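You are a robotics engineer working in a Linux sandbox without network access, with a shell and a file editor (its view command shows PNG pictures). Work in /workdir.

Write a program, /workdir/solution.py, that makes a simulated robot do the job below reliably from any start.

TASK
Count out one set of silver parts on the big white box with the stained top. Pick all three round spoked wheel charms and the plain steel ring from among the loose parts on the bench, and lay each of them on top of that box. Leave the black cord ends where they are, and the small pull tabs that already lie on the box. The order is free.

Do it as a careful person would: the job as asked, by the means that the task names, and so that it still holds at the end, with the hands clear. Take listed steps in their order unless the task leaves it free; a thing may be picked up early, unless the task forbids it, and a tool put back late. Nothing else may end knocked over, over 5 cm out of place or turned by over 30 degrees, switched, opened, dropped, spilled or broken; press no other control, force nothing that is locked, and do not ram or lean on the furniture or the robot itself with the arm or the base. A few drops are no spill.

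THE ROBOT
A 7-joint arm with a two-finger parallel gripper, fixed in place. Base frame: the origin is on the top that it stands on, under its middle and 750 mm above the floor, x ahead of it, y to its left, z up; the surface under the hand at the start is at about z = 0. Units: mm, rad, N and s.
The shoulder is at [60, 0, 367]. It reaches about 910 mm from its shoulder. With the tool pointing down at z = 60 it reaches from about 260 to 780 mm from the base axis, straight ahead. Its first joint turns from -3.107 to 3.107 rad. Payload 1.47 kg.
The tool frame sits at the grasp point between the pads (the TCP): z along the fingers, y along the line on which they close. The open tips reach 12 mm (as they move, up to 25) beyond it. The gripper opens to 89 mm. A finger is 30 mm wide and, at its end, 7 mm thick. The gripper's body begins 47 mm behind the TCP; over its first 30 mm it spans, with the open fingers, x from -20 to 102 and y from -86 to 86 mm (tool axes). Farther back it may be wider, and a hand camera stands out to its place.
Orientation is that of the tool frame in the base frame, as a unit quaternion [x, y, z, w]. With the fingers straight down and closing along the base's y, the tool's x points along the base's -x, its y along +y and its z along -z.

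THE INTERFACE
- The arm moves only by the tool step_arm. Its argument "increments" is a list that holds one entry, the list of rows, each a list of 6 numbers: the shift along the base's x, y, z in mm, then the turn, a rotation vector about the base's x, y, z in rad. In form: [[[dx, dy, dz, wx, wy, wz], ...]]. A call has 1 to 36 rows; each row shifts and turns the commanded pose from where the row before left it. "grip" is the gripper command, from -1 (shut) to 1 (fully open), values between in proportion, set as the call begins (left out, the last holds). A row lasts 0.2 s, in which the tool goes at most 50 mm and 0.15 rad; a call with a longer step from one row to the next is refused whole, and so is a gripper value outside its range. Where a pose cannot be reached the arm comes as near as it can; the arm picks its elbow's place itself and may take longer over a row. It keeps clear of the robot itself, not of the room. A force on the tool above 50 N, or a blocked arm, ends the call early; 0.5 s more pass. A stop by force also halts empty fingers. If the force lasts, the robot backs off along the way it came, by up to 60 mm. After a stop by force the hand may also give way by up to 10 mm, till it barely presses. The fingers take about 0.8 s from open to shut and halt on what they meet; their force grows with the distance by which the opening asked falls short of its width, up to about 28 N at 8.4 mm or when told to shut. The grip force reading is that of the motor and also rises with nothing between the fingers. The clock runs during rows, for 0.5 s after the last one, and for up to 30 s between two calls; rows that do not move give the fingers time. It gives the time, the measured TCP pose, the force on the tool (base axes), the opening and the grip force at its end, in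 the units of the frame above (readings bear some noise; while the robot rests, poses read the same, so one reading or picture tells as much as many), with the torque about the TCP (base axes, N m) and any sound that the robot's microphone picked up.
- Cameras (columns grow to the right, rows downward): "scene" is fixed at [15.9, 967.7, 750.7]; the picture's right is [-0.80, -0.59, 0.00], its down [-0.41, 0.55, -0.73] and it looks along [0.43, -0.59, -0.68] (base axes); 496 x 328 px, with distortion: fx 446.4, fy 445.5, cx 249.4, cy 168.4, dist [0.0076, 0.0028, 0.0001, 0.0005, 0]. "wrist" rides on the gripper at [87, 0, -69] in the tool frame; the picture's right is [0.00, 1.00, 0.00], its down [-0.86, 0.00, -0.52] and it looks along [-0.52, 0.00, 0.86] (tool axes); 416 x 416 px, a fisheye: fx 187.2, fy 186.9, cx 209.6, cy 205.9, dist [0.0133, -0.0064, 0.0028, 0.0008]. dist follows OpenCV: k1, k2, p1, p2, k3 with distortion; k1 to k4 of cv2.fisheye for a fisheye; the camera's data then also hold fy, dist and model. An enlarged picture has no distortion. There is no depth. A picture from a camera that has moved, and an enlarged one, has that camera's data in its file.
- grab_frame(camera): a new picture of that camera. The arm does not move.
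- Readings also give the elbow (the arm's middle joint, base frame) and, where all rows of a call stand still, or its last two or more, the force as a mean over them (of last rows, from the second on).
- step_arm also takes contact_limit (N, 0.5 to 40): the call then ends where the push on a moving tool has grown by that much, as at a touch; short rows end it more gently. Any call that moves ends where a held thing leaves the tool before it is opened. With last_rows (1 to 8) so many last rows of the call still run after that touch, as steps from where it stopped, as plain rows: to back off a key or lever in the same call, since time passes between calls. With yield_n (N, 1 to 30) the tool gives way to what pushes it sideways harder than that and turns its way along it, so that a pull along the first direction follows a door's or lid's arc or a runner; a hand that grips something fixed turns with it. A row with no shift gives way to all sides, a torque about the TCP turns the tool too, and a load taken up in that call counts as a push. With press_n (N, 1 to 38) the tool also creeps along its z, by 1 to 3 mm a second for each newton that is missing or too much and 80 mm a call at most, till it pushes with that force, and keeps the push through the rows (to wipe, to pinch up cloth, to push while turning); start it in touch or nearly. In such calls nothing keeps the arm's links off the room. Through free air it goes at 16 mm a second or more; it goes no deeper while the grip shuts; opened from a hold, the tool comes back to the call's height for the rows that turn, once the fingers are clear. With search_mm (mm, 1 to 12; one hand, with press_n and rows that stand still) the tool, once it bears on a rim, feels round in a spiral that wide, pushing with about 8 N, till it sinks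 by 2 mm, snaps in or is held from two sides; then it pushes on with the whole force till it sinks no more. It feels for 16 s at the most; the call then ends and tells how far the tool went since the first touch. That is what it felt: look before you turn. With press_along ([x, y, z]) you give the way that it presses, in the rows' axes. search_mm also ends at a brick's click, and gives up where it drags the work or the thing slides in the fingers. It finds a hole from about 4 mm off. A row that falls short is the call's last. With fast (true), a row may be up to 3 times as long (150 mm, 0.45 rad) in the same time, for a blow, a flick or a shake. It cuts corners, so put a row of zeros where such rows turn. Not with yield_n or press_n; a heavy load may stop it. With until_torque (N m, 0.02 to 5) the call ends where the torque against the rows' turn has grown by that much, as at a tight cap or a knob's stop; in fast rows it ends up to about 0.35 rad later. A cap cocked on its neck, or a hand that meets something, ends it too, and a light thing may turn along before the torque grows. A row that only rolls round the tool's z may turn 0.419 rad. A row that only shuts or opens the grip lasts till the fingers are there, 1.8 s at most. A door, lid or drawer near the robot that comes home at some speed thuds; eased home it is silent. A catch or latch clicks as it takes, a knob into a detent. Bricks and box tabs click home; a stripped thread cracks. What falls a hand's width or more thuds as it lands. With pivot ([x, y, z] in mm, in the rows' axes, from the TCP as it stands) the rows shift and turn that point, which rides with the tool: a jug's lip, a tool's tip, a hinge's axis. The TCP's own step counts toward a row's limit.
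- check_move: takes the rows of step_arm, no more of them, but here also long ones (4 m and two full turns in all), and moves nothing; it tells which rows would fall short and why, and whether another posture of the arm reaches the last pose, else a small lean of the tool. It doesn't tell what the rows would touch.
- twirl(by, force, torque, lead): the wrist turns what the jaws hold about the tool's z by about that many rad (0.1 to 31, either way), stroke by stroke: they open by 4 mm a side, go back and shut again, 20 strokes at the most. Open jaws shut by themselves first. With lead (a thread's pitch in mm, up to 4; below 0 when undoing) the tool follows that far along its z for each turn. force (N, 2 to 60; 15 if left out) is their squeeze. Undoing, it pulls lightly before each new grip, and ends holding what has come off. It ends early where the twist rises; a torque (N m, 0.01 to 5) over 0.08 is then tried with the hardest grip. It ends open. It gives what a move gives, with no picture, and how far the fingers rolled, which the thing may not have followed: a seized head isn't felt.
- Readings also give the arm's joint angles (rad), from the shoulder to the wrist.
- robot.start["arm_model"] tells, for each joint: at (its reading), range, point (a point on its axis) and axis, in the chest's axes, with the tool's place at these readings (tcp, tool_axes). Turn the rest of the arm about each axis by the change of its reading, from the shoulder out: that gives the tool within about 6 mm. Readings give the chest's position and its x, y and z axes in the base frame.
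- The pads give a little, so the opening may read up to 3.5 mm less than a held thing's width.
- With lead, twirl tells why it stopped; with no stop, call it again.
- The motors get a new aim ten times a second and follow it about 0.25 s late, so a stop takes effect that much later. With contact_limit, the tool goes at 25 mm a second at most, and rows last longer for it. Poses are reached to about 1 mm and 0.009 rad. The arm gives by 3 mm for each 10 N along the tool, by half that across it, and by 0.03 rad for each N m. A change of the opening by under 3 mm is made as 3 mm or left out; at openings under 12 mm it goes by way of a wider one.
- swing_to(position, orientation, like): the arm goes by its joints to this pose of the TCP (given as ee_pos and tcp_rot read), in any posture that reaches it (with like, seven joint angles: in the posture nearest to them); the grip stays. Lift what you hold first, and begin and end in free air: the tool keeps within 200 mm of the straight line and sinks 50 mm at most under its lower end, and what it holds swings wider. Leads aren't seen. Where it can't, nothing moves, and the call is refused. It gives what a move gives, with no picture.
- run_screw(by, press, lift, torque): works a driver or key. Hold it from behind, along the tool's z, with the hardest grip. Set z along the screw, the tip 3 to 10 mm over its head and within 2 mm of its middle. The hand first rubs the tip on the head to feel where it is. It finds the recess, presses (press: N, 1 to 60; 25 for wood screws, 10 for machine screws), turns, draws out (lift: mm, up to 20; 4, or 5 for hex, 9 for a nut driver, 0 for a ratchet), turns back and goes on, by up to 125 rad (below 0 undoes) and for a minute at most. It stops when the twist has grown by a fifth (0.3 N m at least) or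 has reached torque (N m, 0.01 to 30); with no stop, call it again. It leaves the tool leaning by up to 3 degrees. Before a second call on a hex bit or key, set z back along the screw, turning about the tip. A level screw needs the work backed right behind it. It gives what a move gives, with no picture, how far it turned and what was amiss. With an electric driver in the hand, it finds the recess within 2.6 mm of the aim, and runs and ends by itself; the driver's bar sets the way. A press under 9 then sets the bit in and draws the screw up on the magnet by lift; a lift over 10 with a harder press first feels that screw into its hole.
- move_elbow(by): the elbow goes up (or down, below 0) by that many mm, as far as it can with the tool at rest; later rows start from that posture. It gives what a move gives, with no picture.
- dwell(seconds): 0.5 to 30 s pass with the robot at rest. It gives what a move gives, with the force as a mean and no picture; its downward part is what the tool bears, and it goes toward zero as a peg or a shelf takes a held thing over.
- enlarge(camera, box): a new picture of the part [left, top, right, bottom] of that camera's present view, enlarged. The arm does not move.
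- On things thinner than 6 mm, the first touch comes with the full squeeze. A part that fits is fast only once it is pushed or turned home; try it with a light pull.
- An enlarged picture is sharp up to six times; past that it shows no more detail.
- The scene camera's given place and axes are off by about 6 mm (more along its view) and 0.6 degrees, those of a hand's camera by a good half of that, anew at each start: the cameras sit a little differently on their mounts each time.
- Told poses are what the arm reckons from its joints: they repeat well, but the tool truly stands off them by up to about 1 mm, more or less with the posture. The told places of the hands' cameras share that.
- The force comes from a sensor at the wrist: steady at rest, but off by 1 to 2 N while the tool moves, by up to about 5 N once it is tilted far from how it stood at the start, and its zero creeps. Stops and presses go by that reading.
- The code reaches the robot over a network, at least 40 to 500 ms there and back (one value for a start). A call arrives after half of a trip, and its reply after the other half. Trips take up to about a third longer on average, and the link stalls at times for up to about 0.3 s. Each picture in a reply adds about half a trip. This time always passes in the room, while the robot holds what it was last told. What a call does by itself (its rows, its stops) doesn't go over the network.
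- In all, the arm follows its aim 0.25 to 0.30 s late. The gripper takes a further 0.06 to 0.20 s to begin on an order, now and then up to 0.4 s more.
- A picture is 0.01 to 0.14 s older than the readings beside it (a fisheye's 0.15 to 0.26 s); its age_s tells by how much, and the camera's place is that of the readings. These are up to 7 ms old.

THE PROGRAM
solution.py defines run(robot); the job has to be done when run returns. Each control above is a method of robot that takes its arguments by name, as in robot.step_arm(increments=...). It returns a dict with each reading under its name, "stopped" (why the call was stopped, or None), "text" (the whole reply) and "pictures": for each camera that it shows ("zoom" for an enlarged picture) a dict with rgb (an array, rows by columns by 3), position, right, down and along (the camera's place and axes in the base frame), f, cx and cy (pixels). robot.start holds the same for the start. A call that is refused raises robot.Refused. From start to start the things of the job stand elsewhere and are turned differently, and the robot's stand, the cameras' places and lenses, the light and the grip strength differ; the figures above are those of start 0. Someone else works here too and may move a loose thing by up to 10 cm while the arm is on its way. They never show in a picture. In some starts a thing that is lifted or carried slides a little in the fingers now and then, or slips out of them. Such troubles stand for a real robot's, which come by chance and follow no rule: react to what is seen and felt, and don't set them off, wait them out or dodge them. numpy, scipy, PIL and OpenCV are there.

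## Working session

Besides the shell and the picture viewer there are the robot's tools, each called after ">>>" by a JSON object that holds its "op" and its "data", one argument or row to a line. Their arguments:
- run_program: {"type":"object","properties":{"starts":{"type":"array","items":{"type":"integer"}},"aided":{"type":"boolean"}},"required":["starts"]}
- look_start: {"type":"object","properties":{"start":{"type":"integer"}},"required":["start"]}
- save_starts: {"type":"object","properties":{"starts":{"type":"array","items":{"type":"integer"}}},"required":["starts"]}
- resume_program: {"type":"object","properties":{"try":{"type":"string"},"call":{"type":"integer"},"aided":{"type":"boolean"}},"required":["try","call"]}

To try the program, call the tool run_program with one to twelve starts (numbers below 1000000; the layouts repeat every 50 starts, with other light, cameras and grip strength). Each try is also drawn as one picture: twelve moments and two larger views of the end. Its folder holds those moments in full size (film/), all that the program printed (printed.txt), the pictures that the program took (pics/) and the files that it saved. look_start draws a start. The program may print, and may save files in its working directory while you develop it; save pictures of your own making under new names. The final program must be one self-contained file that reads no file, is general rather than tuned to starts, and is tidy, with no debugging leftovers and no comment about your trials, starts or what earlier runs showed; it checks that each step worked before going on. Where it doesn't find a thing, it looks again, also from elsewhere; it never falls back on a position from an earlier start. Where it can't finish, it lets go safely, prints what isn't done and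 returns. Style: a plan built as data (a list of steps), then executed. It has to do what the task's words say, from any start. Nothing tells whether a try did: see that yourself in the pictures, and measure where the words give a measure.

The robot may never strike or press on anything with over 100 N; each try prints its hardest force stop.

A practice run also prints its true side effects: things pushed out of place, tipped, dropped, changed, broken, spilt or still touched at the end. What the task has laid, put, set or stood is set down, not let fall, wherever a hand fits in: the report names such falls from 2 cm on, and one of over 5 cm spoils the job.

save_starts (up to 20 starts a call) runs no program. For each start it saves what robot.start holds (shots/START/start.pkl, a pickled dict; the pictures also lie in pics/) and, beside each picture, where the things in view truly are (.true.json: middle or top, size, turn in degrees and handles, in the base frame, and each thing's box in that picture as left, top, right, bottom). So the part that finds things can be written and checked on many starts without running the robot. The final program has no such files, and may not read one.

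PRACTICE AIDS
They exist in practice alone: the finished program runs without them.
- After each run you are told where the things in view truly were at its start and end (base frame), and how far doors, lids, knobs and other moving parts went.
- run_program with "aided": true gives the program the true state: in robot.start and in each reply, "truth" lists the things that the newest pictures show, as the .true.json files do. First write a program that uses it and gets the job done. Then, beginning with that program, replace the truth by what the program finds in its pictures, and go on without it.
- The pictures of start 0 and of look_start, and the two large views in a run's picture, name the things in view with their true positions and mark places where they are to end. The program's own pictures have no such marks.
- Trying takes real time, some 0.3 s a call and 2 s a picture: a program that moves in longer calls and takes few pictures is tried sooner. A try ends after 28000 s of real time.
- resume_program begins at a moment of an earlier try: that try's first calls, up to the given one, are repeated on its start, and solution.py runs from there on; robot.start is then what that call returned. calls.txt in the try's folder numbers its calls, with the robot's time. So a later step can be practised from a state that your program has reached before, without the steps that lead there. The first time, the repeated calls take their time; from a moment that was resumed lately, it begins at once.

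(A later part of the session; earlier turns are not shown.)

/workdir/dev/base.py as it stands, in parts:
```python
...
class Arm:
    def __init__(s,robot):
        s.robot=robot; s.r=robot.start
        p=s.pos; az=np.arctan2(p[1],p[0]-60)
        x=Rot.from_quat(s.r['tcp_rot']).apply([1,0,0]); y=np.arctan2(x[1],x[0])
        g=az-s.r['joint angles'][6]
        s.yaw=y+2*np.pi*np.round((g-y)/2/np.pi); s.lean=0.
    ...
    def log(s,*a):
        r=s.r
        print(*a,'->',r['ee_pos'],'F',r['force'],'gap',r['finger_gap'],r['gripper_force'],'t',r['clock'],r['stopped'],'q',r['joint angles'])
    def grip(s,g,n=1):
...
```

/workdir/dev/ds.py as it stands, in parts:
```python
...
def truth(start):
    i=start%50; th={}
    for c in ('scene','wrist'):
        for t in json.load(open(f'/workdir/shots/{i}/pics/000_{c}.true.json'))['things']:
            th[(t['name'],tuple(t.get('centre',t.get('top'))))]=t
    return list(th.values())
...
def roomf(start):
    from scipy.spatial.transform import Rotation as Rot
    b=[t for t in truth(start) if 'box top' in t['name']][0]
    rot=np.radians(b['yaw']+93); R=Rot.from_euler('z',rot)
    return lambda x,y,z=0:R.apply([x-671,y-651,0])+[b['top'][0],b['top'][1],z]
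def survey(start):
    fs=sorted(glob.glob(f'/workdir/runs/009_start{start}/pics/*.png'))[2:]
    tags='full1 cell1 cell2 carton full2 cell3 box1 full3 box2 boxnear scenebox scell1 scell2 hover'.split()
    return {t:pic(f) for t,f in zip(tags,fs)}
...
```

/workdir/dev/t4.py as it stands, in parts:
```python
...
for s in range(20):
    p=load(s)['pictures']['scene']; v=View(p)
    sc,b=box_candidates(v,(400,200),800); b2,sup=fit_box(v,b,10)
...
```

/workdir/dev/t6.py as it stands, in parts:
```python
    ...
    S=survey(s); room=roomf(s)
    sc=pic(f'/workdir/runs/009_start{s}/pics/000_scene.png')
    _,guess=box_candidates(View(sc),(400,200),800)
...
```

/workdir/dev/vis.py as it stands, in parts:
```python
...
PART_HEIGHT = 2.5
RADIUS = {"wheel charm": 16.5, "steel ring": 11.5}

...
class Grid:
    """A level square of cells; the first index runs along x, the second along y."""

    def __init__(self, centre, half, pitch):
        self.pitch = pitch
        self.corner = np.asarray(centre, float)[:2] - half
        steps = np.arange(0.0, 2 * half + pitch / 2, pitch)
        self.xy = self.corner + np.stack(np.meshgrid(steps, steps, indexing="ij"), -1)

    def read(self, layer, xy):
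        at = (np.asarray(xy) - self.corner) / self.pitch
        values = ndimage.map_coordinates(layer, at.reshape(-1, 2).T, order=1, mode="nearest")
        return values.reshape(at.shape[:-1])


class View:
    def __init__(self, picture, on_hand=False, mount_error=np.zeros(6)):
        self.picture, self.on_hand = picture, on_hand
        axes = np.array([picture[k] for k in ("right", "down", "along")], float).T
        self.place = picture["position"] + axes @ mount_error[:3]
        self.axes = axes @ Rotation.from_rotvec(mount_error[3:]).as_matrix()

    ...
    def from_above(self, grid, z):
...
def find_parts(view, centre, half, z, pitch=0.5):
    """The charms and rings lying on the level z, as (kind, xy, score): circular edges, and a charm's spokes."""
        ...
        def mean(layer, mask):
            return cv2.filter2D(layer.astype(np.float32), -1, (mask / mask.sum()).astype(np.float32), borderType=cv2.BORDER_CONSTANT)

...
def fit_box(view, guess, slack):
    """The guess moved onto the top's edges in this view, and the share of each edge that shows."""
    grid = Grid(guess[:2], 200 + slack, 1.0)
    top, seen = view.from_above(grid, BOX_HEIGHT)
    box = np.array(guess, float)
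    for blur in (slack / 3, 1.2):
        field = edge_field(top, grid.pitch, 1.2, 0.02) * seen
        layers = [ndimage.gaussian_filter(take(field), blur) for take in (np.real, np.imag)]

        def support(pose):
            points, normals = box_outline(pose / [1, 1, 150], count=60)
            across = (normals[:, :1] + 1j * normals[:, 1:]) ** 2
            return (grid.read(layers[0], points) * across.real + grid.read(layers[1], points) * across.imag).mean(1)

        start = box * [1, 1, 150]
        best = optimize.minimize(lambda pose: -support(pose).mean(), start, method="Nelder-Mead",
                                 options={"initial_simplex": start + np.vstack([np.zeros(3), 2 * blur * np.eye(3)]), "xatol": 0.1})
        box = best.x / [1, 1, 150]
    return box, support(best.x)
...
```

View /workdir/dev/m1.png

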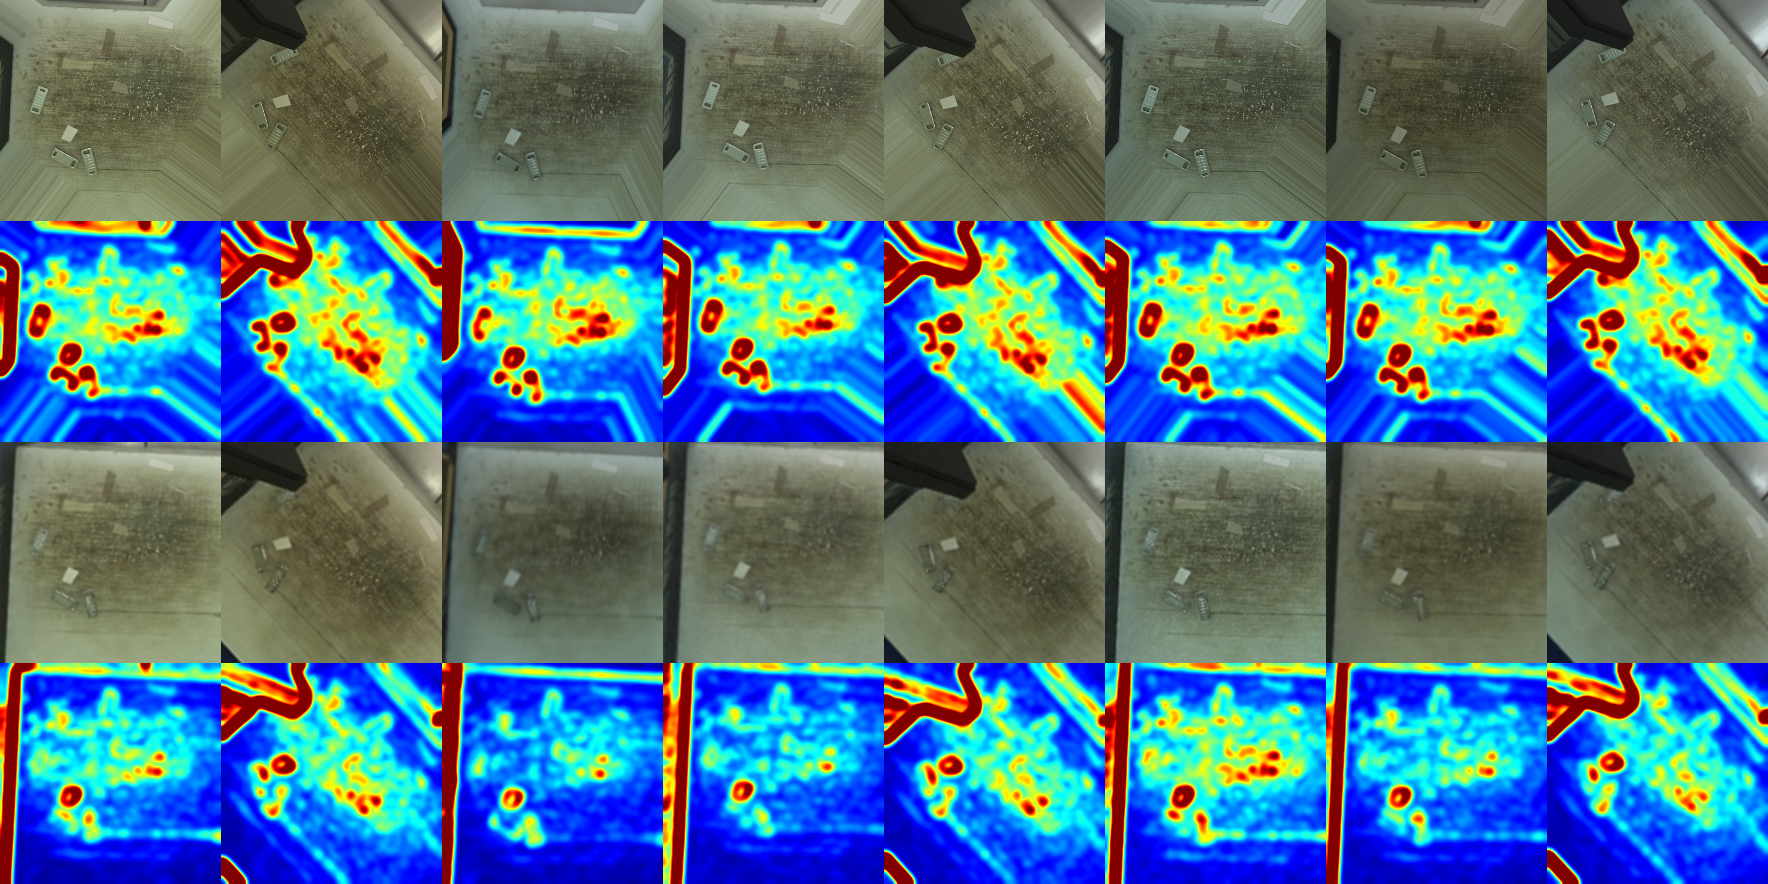

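```bash
cd /workdir/dev; cat > t7.py <<'E'
from vis import *; from ds import *
cols=[]
for s in STARTS:
    S=survey(s); room=roomf(s)
    g=Grid(room(650,600),110,1.0); col=[]
    for tag in ('boxnear','box2'):
        top,seen=View(S[tag],True).from_above(g,91)
        br=cv2.GaussianBlur(np.log(top[...,0]/top[...,2]),(0,0),2.0)
        e=ndimage.median_filter(br[::2,::2],17)-br[::2,::2]
        e=cv2.resize(e,br.shape)
        col+=[np.clip(top[...,::-1],0,255).astype(np.uint8),cv2.applyColorMap(np.clip(e*2000,0,255).astype(np.uint8),cv2.COLORMAP_JET)]
        print(s,tag,[(k[0],round(sc,2)) for k,xy,sc in find_parts(View(S[tag],True),room(650,600),90,90)])
    cols.append(np.vstack(col))
cv2.imwrite('m1.png',np.hstack(cols))
E
python3 t7.py; ls ../runs/004_start6/pics ../runs/005_start*/pics | grep png | tr '\n' ' '
```

```text
1 boxnear []
1 box2 []
2 boxnear []
2 box2 []
7 boxnear []
7 box2 []
9 boxnear []
9 box2 []
13 boxnear []
13 box2 []
19 boxnear []
19 box2 []
53 boxnear []
53 box2 []
55 boxnear []
55 box2 []
000_scene.png 000_wrist.png 005_zoom.png 007_zoom.png 012_zoom.png 018_zoom.png 019_zoom.png 025_zoom.png 029_zoom.png 031_zoom.png 040_zoom.png 046_zoom.png 047_zoom.png 053_zoom.png 056_zoom.png 058_zoom.png 068_zoom.png 074_zoom.png 075_zoom.png 081_zoom.png 084_zoom.png 087_zoom.png 095_zoom.png 101_zoom.png 102_zoom.png 107_zoom.png 110_zoom.png 113_zoom.png 000_scene.png 000_wrist.png 005_zoom.png 012_zoom.png 020_zoom.png 028_zoom.png 035_zoom.png 042_zoom.png 050_zoom.png 057_zoom.png 065_zoom.png 072_zoom.png 080_zoom.png 087_zoom.png 095_zoom.png 102_zoom.png 110_zoom.png 117_zoom.png 000_scene.png 000_wrist.png 005_zoom.png 012_zoom.png 019_zoom.png 027_zoom.png 034_zoom.png 042_zoom.png 049_zoom.png 056_zoom.png 064_zoom.png 071_zoom.png 079_zoom.png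 086_zoom.png 094_zoom.png 101_zoom.png 108_zoom.png 115_zoom.png 
```

View /workdir/dev/m1.png

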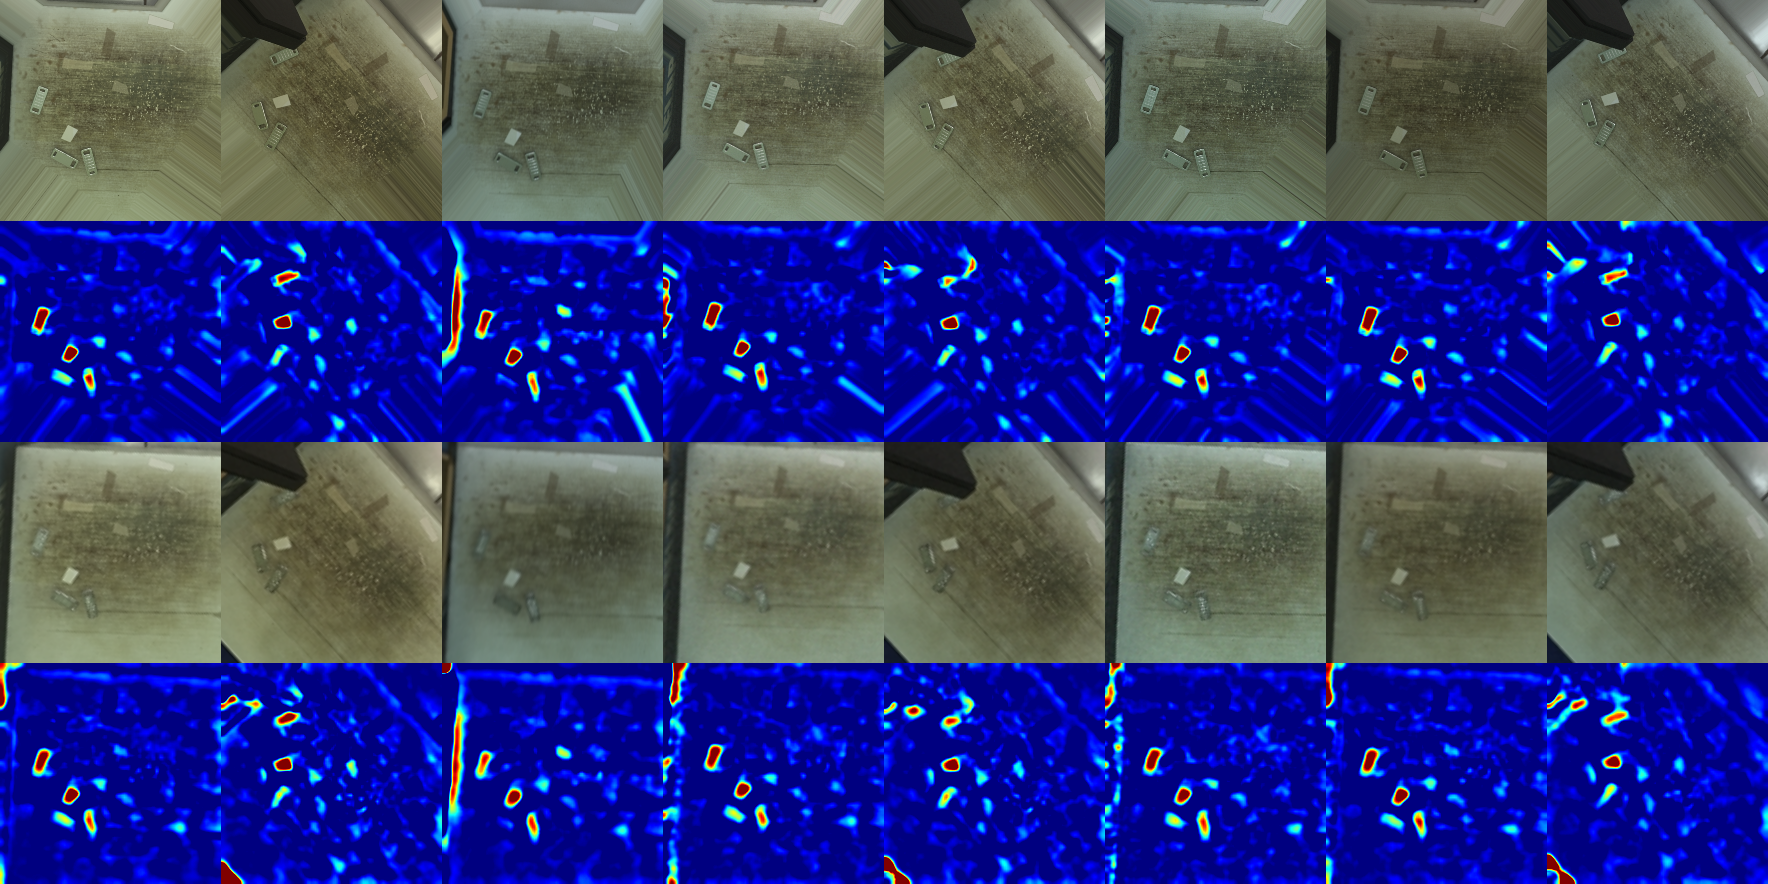

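```bash
cd /workdir/dev; cat > t8.py <<'E'
from vis import *; from ds import *
rows=[]
for s in (1,13):
    S=survey(s); room=roomf(s); col=[]
    g=Grid((650,400),200,1.0)
    A=np.array([room(1,0)-room(0,0),room(0,1)-room(0,0)])[:,:2]
    g.xy=g.xy@A+room(0,0)[:2]
    sc=pic(f'/workdir/runs/009_start{s}/pics/000_scene.png')
    for z in (100,112,124,136):
        a,_=View(S['full1']).from_above(g,z); b,_=View(sc).from_above(g,z)
        a=a.mean(-1);b=b.mean(-1)
        im=np.dstack([a/np.percentile(a,60),b/np.percentile(b,60),b/np.percentile(b,60)])**0.7*150
        im=np.clip(im,0,255).astype(np.uint8).copy(); cv2.putText(im,str(z),(5,20),0,0.7,(0,255,0),2)
        col.append(im)
    rows.append(np.hstack(col))
cv2.imwrite('m1.png',np.vstack(rows))
E
python3 t8.py
```

```text
(no output)
```

View /workdir/dev/m1.png

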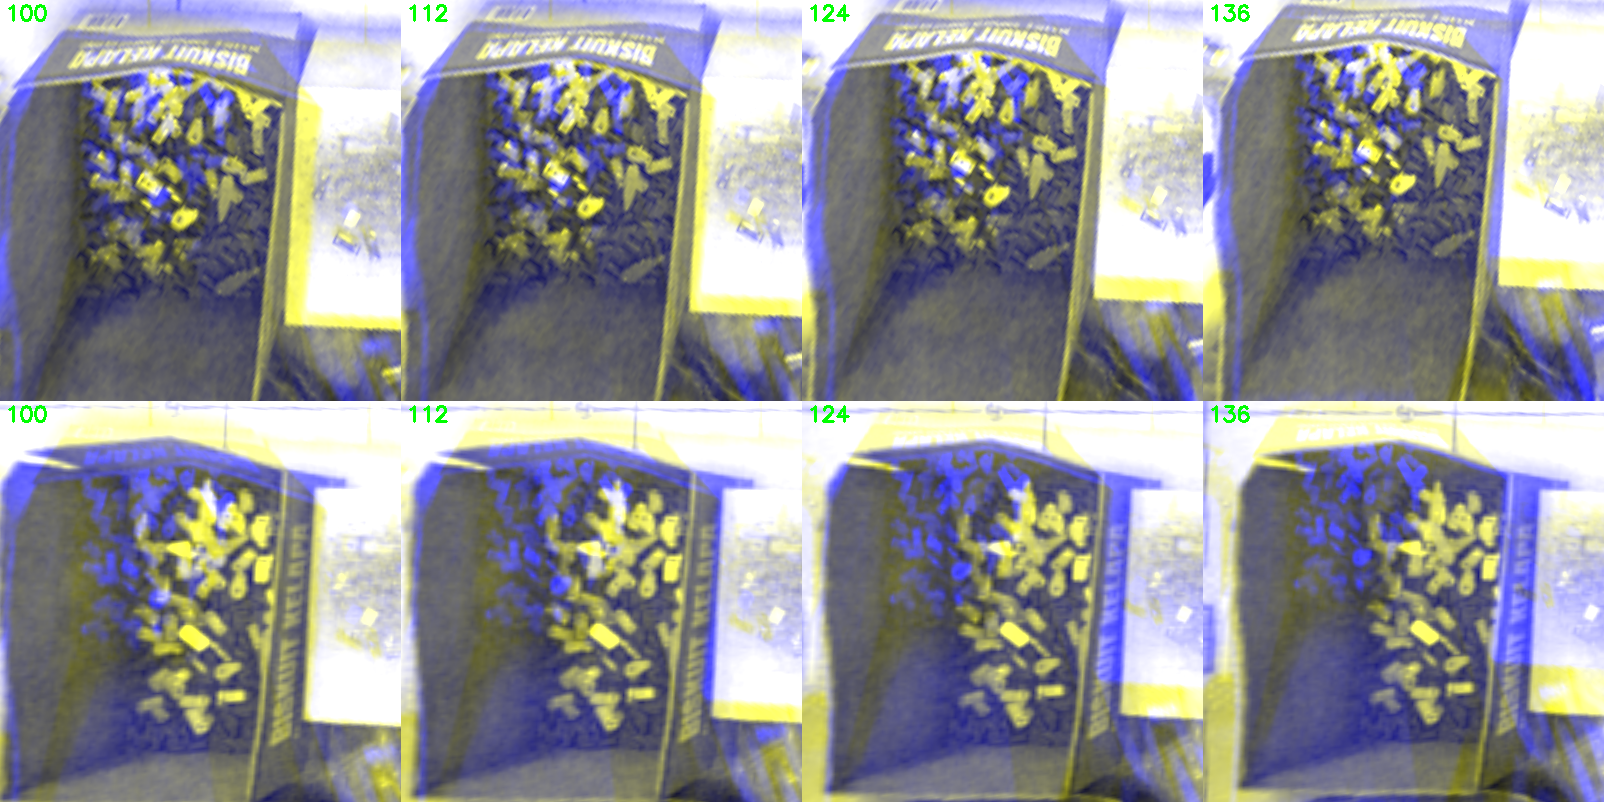

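```bash
cd /workdir/dev; cat > t8.py <<'E'
from vis import *; from ds import *
rows=[]
for s in (1,53):
    S=survey(s); room=roomf(s); col=[]
    g=Grid((610,480),120,0.6)
    for tag in ('carton','box1','box2','scenebox'):
        v=View(S[tag]); print(tag,np.round(v.place))
        a,seen=v.from_above(g,120)
        im=np.clip((a[...,::-1]/255)**0.6*300,0,255).astype(np.uint8)*seen[...,None]
        im=im.copy()
        for k in range(500,731,20): cv2.line(im,(0,int((k-490)/.6)),(8,int((k-490)/.6)),(0,255,0)); cv2.putText(im,str(k),(8,int((k-490)/.6)+3),0,0.35,(0,255,0))
        for k in range(380,600,40): cv2.line(im,(int((k-360)/.6),0),(int((k-360)/.6),400),(0,160,0)); cv2.putText(im,str(k),(int((k-360)/.6),10),0,0.35,(0,0,255))
        col.append(im)
    rows.append(np.hstack(col))
cv2.imwrite('m1.png',np.vstack(rows))
E
python3 t8.py
```

```text
carton [338. 356. 370.]
box1 [400. 605. 369.]
box2 [526. 604. 363.]
scenebox [-62. 707. 859.]
carton [335. 354. 370.]
box1 [398. 607. 369.]
box2 [524. 602. 364.]
scenebox [ 571. 1093.  743.]
```

View /workdir/dev/m1.png

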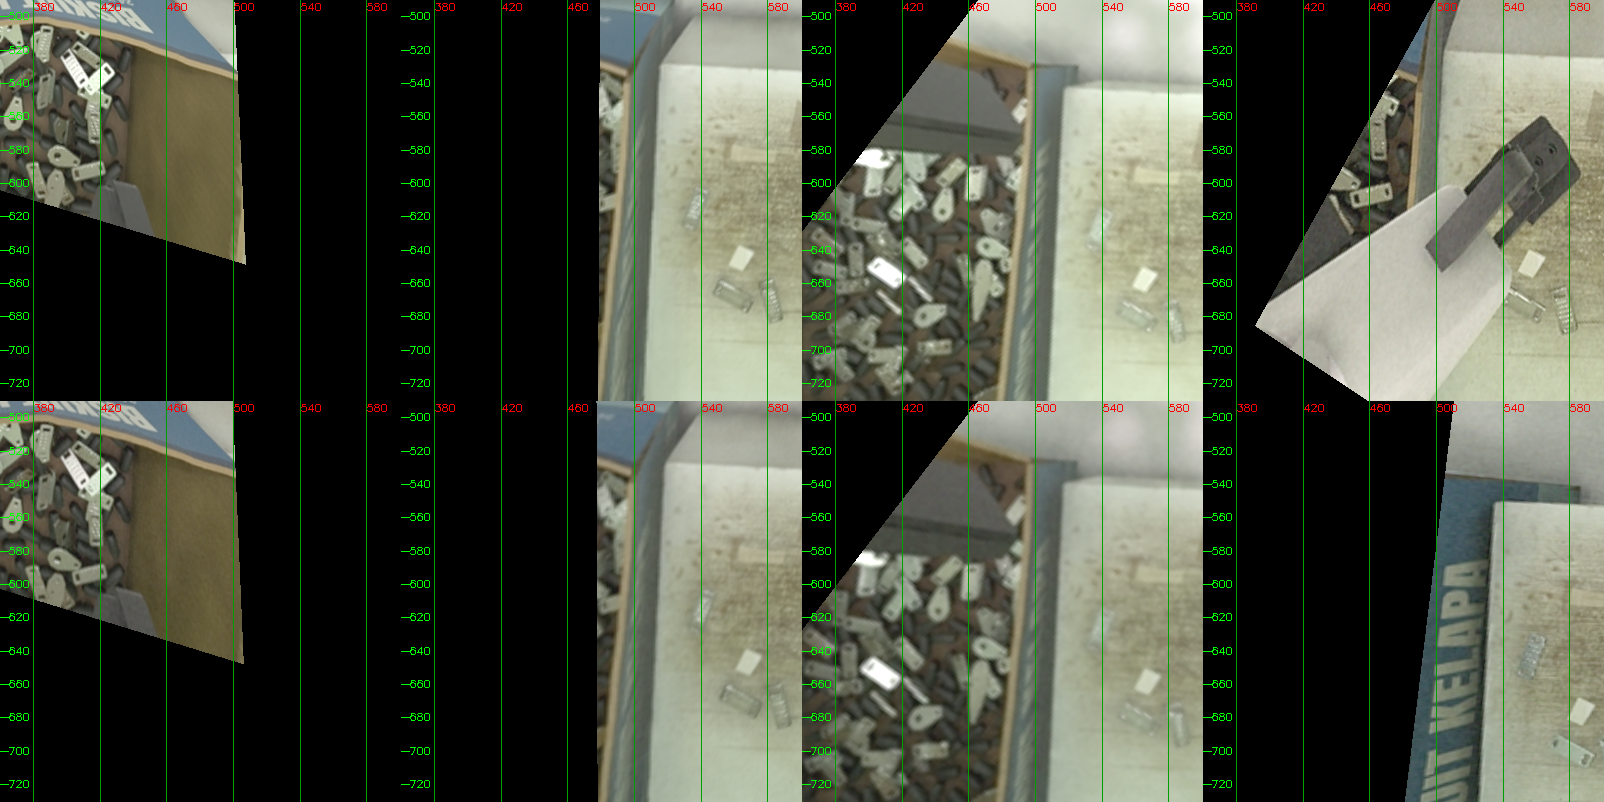

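```bash
cd /workdir/dev; cat > main.py <<'E'
"""Lay the three wheel charms and the steel ring on top of the stained white box.

Lengths are in mm and angles in rad, in the base frame. A hand pose is the array
[x, y, z, yaw, lean]: the middle of the fingertips, the heading of the hand's camera side,
and how far the fingers point out towards that side.
"""
from collections import namedtuple
from functools import lru_cache, partial
from itertools import product

import cv2
import numpy as np
from scipy import ndimage, optimize
from scipy.spatial.transform import Rotation

CHARM, RING, CORD_END = "wheel charm", "steel ring", "cord end"
WANTED = {RING: 1, CHARM: 3}
RADIUS = {CHARM: 16.5, RING: 11.5, CORD_END: 12.0}
LEAST_SCORE = {CHARM: 0.33, RING: 0.42}
PART_HEIGHT = 4.0
BENCH, BOX_TOP = 0.0, 90.0
BOX_SIZE = np.array([300.0, 240.0])
BOX_BORDER = 15.0          # parts have to lie wholly inside this border of the top
CLUTTER_HEIGHT = 135.0     # taken for whatever is neither bare bench nor the box
CLUTTER_OVERHANG = 0.1     # how far its walls may lean out, for each mm of height

SHOULDER = np.array([60.0, 0.0, 367.0])
WRIST_REACH = 638.0
MAX_TWIST = 2.8
FULL_GAP = 88.9
TIP = 24.0                 # from the TCP to the fingertips
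HALF_FINGER = 15.0
CAMERA_OFFSET = 87.0
TRAVEL_HEIGHT = 180.0
SURVEY_HEIGHT = 250.0
NEAR = 25.0                # height of the last look before a touch
LIFT = 16.0                # parts are carried this low, so that a slip does no harm
GRASP_PLAY, RELEASE_PLAY = 14.0, 10.0

Thing = namedtuple("Thing", "kind xy level score")
Step = namedtuple("Step", "name act done tries vital", defaults=[False])


class Setback(Exception):
    """A move or a look did not turn out as it should have."""


# ---------------------------------------------------------------- geometry

def length(vectors):
    return np.linalg.norm(vectors, axis=-1)


def heading(angle):
    return np.stack([np.cos(angle), np.sin(angle)], -1)


def turned(angle):
    return np.array([heading(angle), heading(angle + np.pi / 2)]).T


def around(count):
    return heading(np.arange(count) * 2 * np.pi / count)


def azimuth(xy):
    return np.arctan2(xy[..., 1] - SHOULDER[1], xy[..., 0] - SHOULDER[0])


def stretch(xy):
    return length(xy[..., :2] - SHOULDER[:2])


def at_height(xy, z):
    return np.concatenate([xy, np.full(xy.shape[:-1] + (1,), z)], -1)


def outside_box(box, xy):
    """How far these points lie outside the box's outline; negative inside it."""
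    beyond = np.abs((xy - box[:2]) @ turned(box[2])) - BOX_SIZE / 2
    return length(np.maximum(beyond, 0)) + np.minimum(beyond.max(-1), 0)


def box_points(box, shares):
    """Points of the box's top, given as shares from -1 to 1 of its length and width."""
    return box[:2] + (np.asarray(shares) * BOX_SIZE / 2) @ turned(box[2]).T


def tool_axes(poses):
    """The tool's x, y and z axes as columns."""
    c, s = np.cos(poses[..., 3]), np.sin(poses[..., 3])
    up, out = np.cos(poses[..., 4]), np.sin(poses[..., 4])
    rows = [[c * up, s, c * out], [s * up, -c, s * out], [out, 0 * c, -up]]
    return np.stack([np.stack(row, -1) for row in rows], -2)


def resting(xy, level, yaw, lean):
    """The pose in which the fingertips just touch that level."""
    return np.array([*xy, level + HALF_FINGER * abs(np.sin(lean)), yaw, lean])


def shifted(poses, xy=(0, 0), up=0.0):
    return poses + [*xy, up, 0, 0]


def backed(poses, height):
    """The poses drawn back along the fingers until they are at least that high."""
    fingers = tool_axes(poses)[..., 2]
    poses = poses.copy()
    poses[..., :3] += fingers * np.maximum(height - poses[..., 2:3], 0) / fingers[..., 2:]
    return poses


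def sampled(poses, step, turn):
    path = [poses[0]]
    for a, b in zip(poses, poses[1:]):
        count = int(max(length((b - a)[:3]) / step, length((b - a)[3:]) / turn)) + 1
        path.extend(np.linspace(a, b, count + 1)[1:])
    return np.array(path)


def in_reach(poses):
    fingers = tool_axes(poses)[..., 2]
    outward = at_height(heading(azimuth(poses)), 0.0)
    outward -= fingers * (outward * fingers).sum(-1, keepdims=True)
    wrist = poses[..., :3] - (TIP + 246.7) * fingers - 76 * outward / length(outward)[..., None]
    return ((length(wrist - SHOULDER) <= WRIST_REACH) & (stretch(wrist) >= 130)
            & (np.abs(poses[..., 3] - azimuth(poses)) <= MAX_TWIST))


def viewpoint(xy, height, twist=0.0, lean=0.0):
    """A pose within reach that holds the hand's camera above xy, or as nearly so as it can."""
    yaw = azimuth(xy) + twist
    pose = np.array([*(xy - CAMERA_OFFSET * heading(yaw)), height, yaw, lean])
    outward = heading(azimuth(pose))
    pose = shifted(pose, outward * max(300 - stretch(pose), 0))
    while stretch(pose) > 500 and not in_reach(shifted(pose, 10 * outward)):
        pose = shifted(pose, -10 * outward)
    return pose


@lru_cache
def hand_skin(gap, load):
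    """Points on the hand, and on a held disc of radius load, in tool axes from the fingertips."""
    half, knuckle = gap / 2, 62 + 0.27 * gap
    fingers = [(0, 15, half + 7, 6), (12, 15, half + 9, 10), (25, 17, half + 20, 14),
               (38, 20, (half + 20 + knuckle) / 2, 14), (50, 20, knuckle, 14), (70, 20, knuckle, 14)]
    cuts = [(depth, -wide, wide, side * half, side * outer, pitch)
            for depth, wide, outer, pitch in fingers for side in (1, -1)]
    cuts += [(depth, back, front, -wide, wide, 18) for depth, back, front, wide in
             [(54, -25, 25, 52), (80, -31, 31, 52), (105, -37, 37, 52), (140, -37, 37, 52), (174, -55, 55, 55),
              (101, -58, -37, 25), (139, -58, -37, 25), (69, 72, 107, 14), (93, 37, 107, 14), (117, 37, 107, 14)]]
    points = [(x, y, -depth) for depth, x0, x1, y0, y1, pitch in cuts
              for x in np.linspace(x0, x1, int(abs(x1 - x0) / pitch) + 2)
              for y in np.linspace(y0, y1, int(abs(y1 - y0) / pitch) + 2) if x in (x0, x1) or y in (y0, y1)]
    return np.vstack([points, at_height(load * around(12), -PART_HEIGHT / 2)])


# ---------------------------------------------------------------- pictures

class Grid:
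    """A level square of cells; the first index runs along x, the second along y."""

    def __init__(self, centre, half, pitch):
        self.pitch = pitch
        self.corner = np.asarray(centre, float) - half
        steps = np.arange(0.0, 2 * half + pitch / 2, pitch)
        self.xy = self.corner + np.stack(np.meshgrid(steps, steps, indexing="ij"), -1)

    def read(self, layer, xy):
        at = (np.asarray(xy) - self.corner) / self.pitch
        return ndimage.map_coordinates(layer, at.reshape(-1, 2).T, order=1, mode="nearest").reshape(at.shape[:-1])

    def morph(self, mask, operation, radius):
        size = 2 * round(radius / self.pitch) + 1
        disc = cv2.getStructuringElement(cv2.MORPH_ELLIPSE, (size, size))
        return cv2.morphologyEx(mask.astype(np.uint8), operation, disc) > 0


class View:
    """A picture and its camera, corrected by a mounting error (shift and turn in the camera's axes)."""

    def __init__(self, picture, mount_error=np.zeros(6), mask_hand=False):
        self.picture, self.mask_hand = picture, mask_hand
        axes = np.array([picture[k] for k in ("right", "down", "along")], float).T
        self.place = picture["position"] + axes @ mount_error[:3]
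        self.axes = axes @ Rotation.from_rotvec(mount_error[3:]).as_matrix()

    def local(self, points):
        return (points - self.place) @ self.axes

    def on_level(self, local, z):
        ray = self.axes @ local
        return (self.place + ray * (z - self.place[2]) / ray[2])[:2]

    def pixels(self, points):
        local, camera = self.local(points), self.picture
        side = length(local[..., :2]) + 1e-9
        k = camera.get("dist", np.zeros(4))
        if camera.get("model") == "fisheye":
            r = np.arctan2(side, local[..., 2])
            r = r * np.polyval([k[3], k[2], k[1], k[0], 1], r * r)
        else:
            r = side / np.maximum(local[..., 2], 1e-3)
            r = r * np.polyval([k[1], k[0], 1], np.minimum(r * r, 2))
        focal = [camera["f"], camera.get("fy", camera["f"])]
        return local[..., :2] * (r / side)[..., None] * focal + [camera["cx"], camera["cy"]]

    def shows(self, points):
        local, uv = self.local(points), self.pixels(points)
        seen = ((uv >= 1) & (uv <= np.array(self.picture["rgb"].shape[1::-1]) - 2)).all(-1)
        seen &= local[..., 2] > 0.5 * length(local)
        return seen & (local[..., 1] < 0.06 * local[..., 2]) if self.mask_hand else seen

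    def from_above(self, grid, z):
        """The level z as seen from straight above, and which of its cells the picture shows."""
        points = at_height(grid.xy, z)
        uv = self.pixels(points).clip(-9, 9999).astype(np.float32)
        top = cv2.remap(self.picture["rgb"].astype(np.float32), uv, None, cv2.INTER_LINEAR,
                        borderMode=cv2.BORDER_REPLICATE)
        return top + 4, self.shows(points)


def white_balanced(top, seen):
    shade = top.mean(-1)
    return top / np.median(top[seen & (shade >= np.percentile(shade[seen], 60))], axis=0)


def edge_field(top, pitch, blur, faint):
    """Edge directions as doubled angles, of length near 1 wherever the contrast per mm beats faint."""
    gx, gy = np.gradient(cv2.GaussianBlur(np.log(top), (0, 0), blur / pitch), pitch, axis=(0, 1))
    field = ((gx + 1j * gy) ** 2).mean(-1)
    return field / (np.abs(field) + faint ** 2)


def match(layer, kernel):
    """The mean agreement of the layer with the kernel laid on each cell."""
    kernel = kernel / np.abs(kernel).sum()
    sides = (np.real, np.imag) if np.iscomplexobj(layer) else (np.real,)
    return sum(cv2.filter2D(side(layer).astype(np.float32), -1, side(kernel).astype(np.float32),
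                            borderType=cv2.BORDER_CONSTANT) for side in sides)


def find_parts(view, centre, radius, level):
    """The charms and rings near centre, known by their circular edges and a charm's spokes."""
    grid = Grid(centre, radius + 20, 0.5)
    top, seen = view.from_above(grid, level + PART_HEIGHT / 2)
    field = edge_field(top, grid.pitch, 0.45, 0.03) * seen
    offset = Grid((0, 0), 18, grid.pitch).xy @ [1, 1j]
    distance, angle = np.abs(offset), np.angle(offset)

    def circling(inner, outer, sectors):
        band = (distance >= inner) & (distance <= outer)
        sector = np.floor((angle + np.pi) / (2 * np.pi) * sectors) % sectors
        each = np.sort([match(field, (band & (sector == k)) * np.exp(2j * angle)) for k in range(sectors)], axis=0)
        return (each.mean(0) + each[:2].mean(0)) / 2

    scores = {CHARM: 0.6 * circling(12, 17.5, 6) - 0.5 * circling(4.5, 9, 1), RING: circling(7.5, 12.2, 6)}
    parts = []
    for kind, score in scores.items():
        peaks = (score == ndimage.maximum_filter(score, 25)) & (score > LEAST_SCORE[kind]) & seen
        for peak in sorted(zip(*np.nonzero(peaks)), key=lambda cell: -score[cell]):
            weight = np.maximum(score - 0.8 * score[peak], 0) * (length(grid.xy - grid.xy[peak]) < 4)
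            xy = np.tensordot(weight, grid.xy, 2) / weight.sum()
            if length(xy - centre) <= radius and all(length(xy - part.xy) > 15 for part in parts):
                parts.append(Thing(kind, xy, level, float(score[peak])))
    return parts


def find_cord_ends(view, centre, radius):
    """The small black lumps on the bench near centre."""
    grid = Grid(centre, radius + 20, 1.0)
    top, seen = view.from_above(grid, BENCH + PART_HEIGHT)
    shade = cv2.GaussianBlur(top.mean(-1), (0, 0), 1)
    dark = grid.morph(seen & (shade < 0.42 * ndimage.grey_closing(shade, 25)), cv2.MORPH_OPEN, 2)
    labels, count = ndimage.label(dark)
    lumps = [grid.xy[labels == k + 1] for k in range(count)]
    return [Thing(CORD_END, cells.mean(0), BENCH, 1.0) for cells in lumps
            if 50 < len(cells) < 500 and length(cells.mean(0) - centre) <= radius]


def find_tabs(view, box, centre, radius):
    """Points of the box's top that are greyer or far sharper than the stain around them."""
    grid = Grid(centre, radius, 1.0)
    top, seen = view.from_above(grid, BOX_TOP + 1)
    brown = cv2.GaussianBlur(np.log(top[..., 0] / top[..., 2]), (0, 0), 2)[::2, ::2]
    gx, gy = np.gradient(cv2.GaussianBlur(np.log(top.mean(-1)), (0, 0), 0.8))
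    sharp = np.sqrt(cv2.GaussianBlur(gx ** 2 + gy ** 2, (0, 0), 2.5))[::2, ::2]
    tab = (ndimage.median_filter(brown, 17) - brown > 0.07) | (sharp > 2.4 * ndimage.median_filter(sharp, 17) + 0.01)
    tab &= (seen & (outside_box(box, grid.xy) < -BOX_BORDER))[::2, ::2]
    return grid.xy[::2, ::2][ndimage.binary_opening(tab, np.ones((2, 2)))]


def find_bare_bench(view, grid, box):
    """The cells in which this view shows pale, colourless bench, or only a small thing lying on it."""
    top, seen = view.from_above(grid, BENCH)
    seen &= length(grid.xy - view.place[:2]) < 1.6 * view.place[2]
    for z in np.linspace(BENCH, BOX_TOP, 5):
        seen &= outside_box(box, grid.xy + (view.place[:2] - grid.xy) * z / view.place[2]) > 0
    top = white_balanced(top, seen)
    shade = top.mean(-1)
    bare = seen & (shade > 0.35) & (length(top / shade[..., None] - 1) < 0.13)
    return grid.morph(grid.morph(bare, cv2.MORPH_OPEN, 12), cv2.MORPH_CLOSE, 20)


def spot_box(view):
    """The pose (x, y, turn) at which a pale rectangle of the box's size most clearly has a brown middle."""
    grid = Grid(SHOULDER[:2], 1200, 5.0)
    top, seen = view.from_above(grid, BOX_TOP)
    top = white_balanced(top, seen)
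    shade = top.mean(-1)
    brown = ((top[..., 0] - top[..., 2]) / shade).clip(-0.3, 0.3)
    pale = seen & (shade > 0.3)
    field = edge_field(top, grid.pitch, 4.0, 0.006) * seen
    offset = Grid((0, 0), 180, grid.pitch).xy
    candidates = []
    for turn in np.radians(np.arange(0, 180, 3)):
        beyond = np.abs(offset @ turned(turn)) - BOX_SIZE / 2
        out = beyond.max(-1)
        edges = (np.abs(out) < 5) * np.where(beyond[..., 0] > beyond[..., 1], 1, -1) * np.exp(2j * turn)
        stain = (match(brown, out < -65) - match(brown, (out < -8) & (out > -35))) / 0.06
        score = match(field, edges).clip(0) * stain.clip(0, 1) * match(pale, out < -8) ** 4
        best = np.unravel_index(score.argmax(), score.shape)
        candidates.append((score[best], np.array([*grid.xy[best], turn])))
    score, box = max(candidates, key=lambda candidate: candidate[0])
    return box if score > 0.3 else None


def fit_box(view, guess):
    """The guess moved onto the edges of the box's top, or None unless at least three of them show."""
    grid = Grid(guess[:2], 240, 1.0)
    top, seen = view.from_above(grid, BOX_TOP)
    field = edge_field(top, grid.pitch, 1.2, 0.02) * seen
    normals = around(4)
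    outline = normals[:, None] + np.linspace(-0.92, 0.92, 60)[:, None] * normals[:, None, ::-1]
    scale = np.array([1, 1, 150])

    def support(layer, box):
        across = np.exp(2j * box[2]) * (normals @ [1, 1j])[:, None] ** 2
        return (grid.read(layer, box_points(box, outline)) * across.conj()).real.mean(1)

    box = guess
    for blur in (10.0, 4.0, 1.2):
        layer = ndimage.gaussian_filter(field, blur)
        simplex = box * scale + np.vstack([np.zeros(3), 2 * blur * np.eye(3)])
        box = optimize.minimize(lambda pose: -support(layer, pose / scale).mean(), simplex[0], method="Nelder-Mead",
                                options={"initial_simplex": simplex, "xatol": 0.1}).x / scale
    return box if np.sort(support(layer, box))[1] > 0.35 else None


def fit_mount(sightings):
    """The hand camera's mounting error that makes sightings (picture, ray, z) of one point agree, and their spread."""
    def scatter(error):
        places = np.array([View(picture, error).on_level(ray, z) for picture, ray, z in sightings])
        return (places - places.mean(0)).ravel()

    usual = np.repeat([3.0, 0.006], 3)
    error = optimize.least_squares(lambda e: np.r_[scatter(e) / 0.7, e / usual], np.zeros(6), x_scale=usual).x
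    return error, np.abs(scatter(error)).max()


# ---------------------------------------------------------------- what is known, and the moves it allows

class World:
    def __init__(self):
        self.grid = Grid(SHOULDER[:2], 1000, 4.0)
        self.mount_error = None
        self.box = None
        self.bench_pictures = []
        self.bare = np.zeros(self.grid.xy.shape[:2], bool)
        self.room = np.zeros(self.bare.shape)
        self.searched = np.zeros_like(self.bare)
        self.things = []
        self.tabs = np.empty((0, 2))

    def hand_view(self, picture, mask_hand=True):
        return View(picture, np.zeros(6) if self.mount_error is None else self.mount_error, mask_hand)

    def map_bench(self, *pictures):
        """Redraw the bare bench, and each cell's distance from clutter, from the latest wide pictures."""
        self.bench_pictures = [*self.bench_pictures, *pictures][-8:]
        self.bare = np.any([find_bare_bench(self.hand_view(p), self.grid, self.box) for p in self.bench_pictures], 0)
        clutter = ~self.bare & (outside_box(self.box, self.grid.xy) > 16)
        clutter = self.grid.morph(clutter, cv2.MORPH_OPEN, 8)
        self.room = (ndimage.distance_transform_edt(~clutter) - ndimage.distance_transform_edt(clutter)) * self.grid.pitch

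    def note_bench(self, view, centre, radius):
        """Replace what was known of this patch of bench by what the view shows."""
        parts = find_parts(view, centre, radius, BENCH)
        cord_ends = [lump for lump in find_cord_ends(view, centre, radius)
                     if all(length(lump.xy - part.xy) > RADIUS[part.kind] for part in parts)]
        found = [thing for thing in parts + cord_ends
                 if self.grid.read(self.room, thing.xy) > -RADIUS[thing.kind] and outside_box(self.box, thing.xy) > 0]

        def covered(xy):
            return (length(xy - centre) < radius - 10) & view.shows(at_height(xy, BENCH))

        self.things = found + [old for old in self.things if old.level != BENCH or not (
            covered(old.xy) or any(length(old.xy - new.xy) < 20 for new in found))]
        self.searched |= covered(self.grid.xy)

    def note_box_top(self, views):
        """Replace what was known of the box's top by what these (view, centre, radius) show."""
        self.things = [thing for thing in self.things if thing.level == BENCH]
        parts = [part for view, centre, radius in views for part in find_parts(view, centre, radius, BOX_TOP)]
        for part in sorted(parts, key=lambda part: (part.kind != CHARM, -part.score)):
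            if outside_box(self.box, part.xy) < 0 and all(length(part.xy - old.xy) > 15 for old in self.things):
                self.things.append(part)
        self.tabs = np.vstack([find_tabs(view, self.box, centre, radius) for view, centre, radius in views])
        for thing in self.things:
            self.tabs = self.tabs[length(self.tabs - thing.xy) > RADIUS[thing.kind] + 6]

    def forget(self, thing):
        self.things = [other for other in self.things if other is not thing]

    def is_laid(self, part):
        return part.level == BOX_TOP and outside_box(self.box, part.xy) <= -RADIUS[part.kind] - BOX_BORDER

    def has_found_all(self):
        return all(sum(thing.kind == kind for thing in self.things) >= count for kind, count in WANTED.items())

    def has_laid(self, kind, count):
        return sum(thing.kind == kind and self.is_laid(thing) for thing in self.things) >= count

    def next_patch(self, focus):
        """The middle of the patch of unsearched bench that is most worth a look, or None."""
        xy = self.grid.xy
        left = self.bare & ~self.searched & (length(xy - self.box[:2]) < 750) & (stretch(xy) < 850) & (length(xy) > 250)
        left = self.grid.morph(left, cv2.MORPH_OPEN, 8)
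        worth = ndimage.uniform_filter(left * np.exp(-length(xy - focus) / 200), int(190 / self.grid.pitch))
        worth *= (self.room > 50) & (outside_box(self.box, xy) > 50) & (ndimage.distance_transform_edt(~left) < 20)
        return xy[np.unravel_index(worth.argmax(), worth.shape)] if left.any() and worth.max() > 1e-5 else None

    def open_side(self, xy):
        """A point near xy from above which no wall hides it."""
        points = xy + 45 * around(12)
        return points[np.minimum(self.grid.read(self.room, points), outside_box(self.box, points)).argmax()]

    def discs(self, part):
        """The small things other than this part, as rows of x, y, radius and the height to keep over."""
        return np.array([[*thing.xy, RADIUS[thing.kind], thing.level + (20 if thing.kind == CORD_END else PART_HEIGHT + 2)]
                         for thing in self.things if thing is not part]
                        + [[*xy, 2, BOX_TOP + PART_HEIGHT] for xy in self.tabs[::3]]).reshape(-1, 4)

    def elbow_room(self, xy, part):
        """How far from every other small thing the part would lie at these places."""
        discs = self.discs(part)
        return (length(xy[..., None, :] - discs[:, :2]) - discs[:, 2]).min(-1, initial=999) - RADIUS[part.kind]

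    def clearance(self, poses, part, gap, load=0.0):
        """The room to spare around the hand in each pose; negative where it is too near something or out of reach."""
        skin = hand_skin(gap, load)
        points = poses[..., None, :3] + skin @ np.swapaxes(tool_axes(poses), -1, -2)
        xy, z = points[..., :2], points[..., 2]
        from_clutter = np.maximum(self.grid.read(self.room, xy) - CLUTTER_OVERHANG * z, z - CLUTTER_HEIGHT) - 6
        from_box = np.maximum(outside_box(self.box, xy) - 6, np.where(z > BOX_TOP - 1 + np.minimum(-0.3 * skin[:, 2], 8), 99, -99))
        spare = np.minimum(from_clutter, from_box).min(-1)
        low = skin[:, 2] > -20
        for x, y, radius, top in self.discs(part):
            beside = length(xy[..., low, :] - [x, y]) - radius - 2
            spare = np.minimum(spare, np.where(z[..., low] < top, beside, 99).min(-1))
        return np.where(in_reach(poses), spare, -99)

    def way_down_clearance(self, poses, part, gap):
        """The least clearance on the way down along the fingers to each pose."""
        heights = part.level + np.array([0, 15, 35, 60, 90, 120])
        return np.min([self.clearance(backed(poses, min(z, TRAVEL_HEIGHT)), part, gap) for z in heights], 0)

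    def plan_grasp(self, part, liked_yaw):
        """An upright pose in which the open fingers stand on the bench on both sides of the part, or None."""
        yaws = liked_yaw + np.radians(np.arange(-225, 226, 15))
        poses = np.array([resting(part.xy, BENCH, yaw, 0.0) for yaw in yaws])
        spare = self.way_down_clearance(poses, part, 2 * RADIUS[part.kind] + GRASP_PLAY)
        merit = np.where(spare > 0, np.minimum(spare, 8) - 2.5 * np.abs(yaws - liked_yaw), -np.inf)
        return poses[merit.argmax()] if spare.max() > 0 else None

    def free_spots(self, part):
        """Places on the box where the part would lie well inside the border and apart from all else."""
        spots = box_points(self.box, Grid((0, 0), 160, 5.0).xy.reshape(-1, 2) / (BOX_SIZE / 2))
        spots = spots[outside_box(self.box, spots) <= -RADIUS[part.kind] - BOX_BORDER - 6]
        return spots[self.elbow_room(spots, part) > 7]

    def plan_lay(self, part):
        """The pose in which to let go of the part on the box, leaning no more than the arm's reach asks."""
        poses = np.array([resting(xy, BOX_TOP, azimuth(xy) + twist, lean) for xy in self.free_spots(part)
                          for twist in np.radians([-30, -15, 0, 15, 30]) for lean in np.radians(np.arange(0, 37, 3))])
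        poses = poses[in_reach(poses)]
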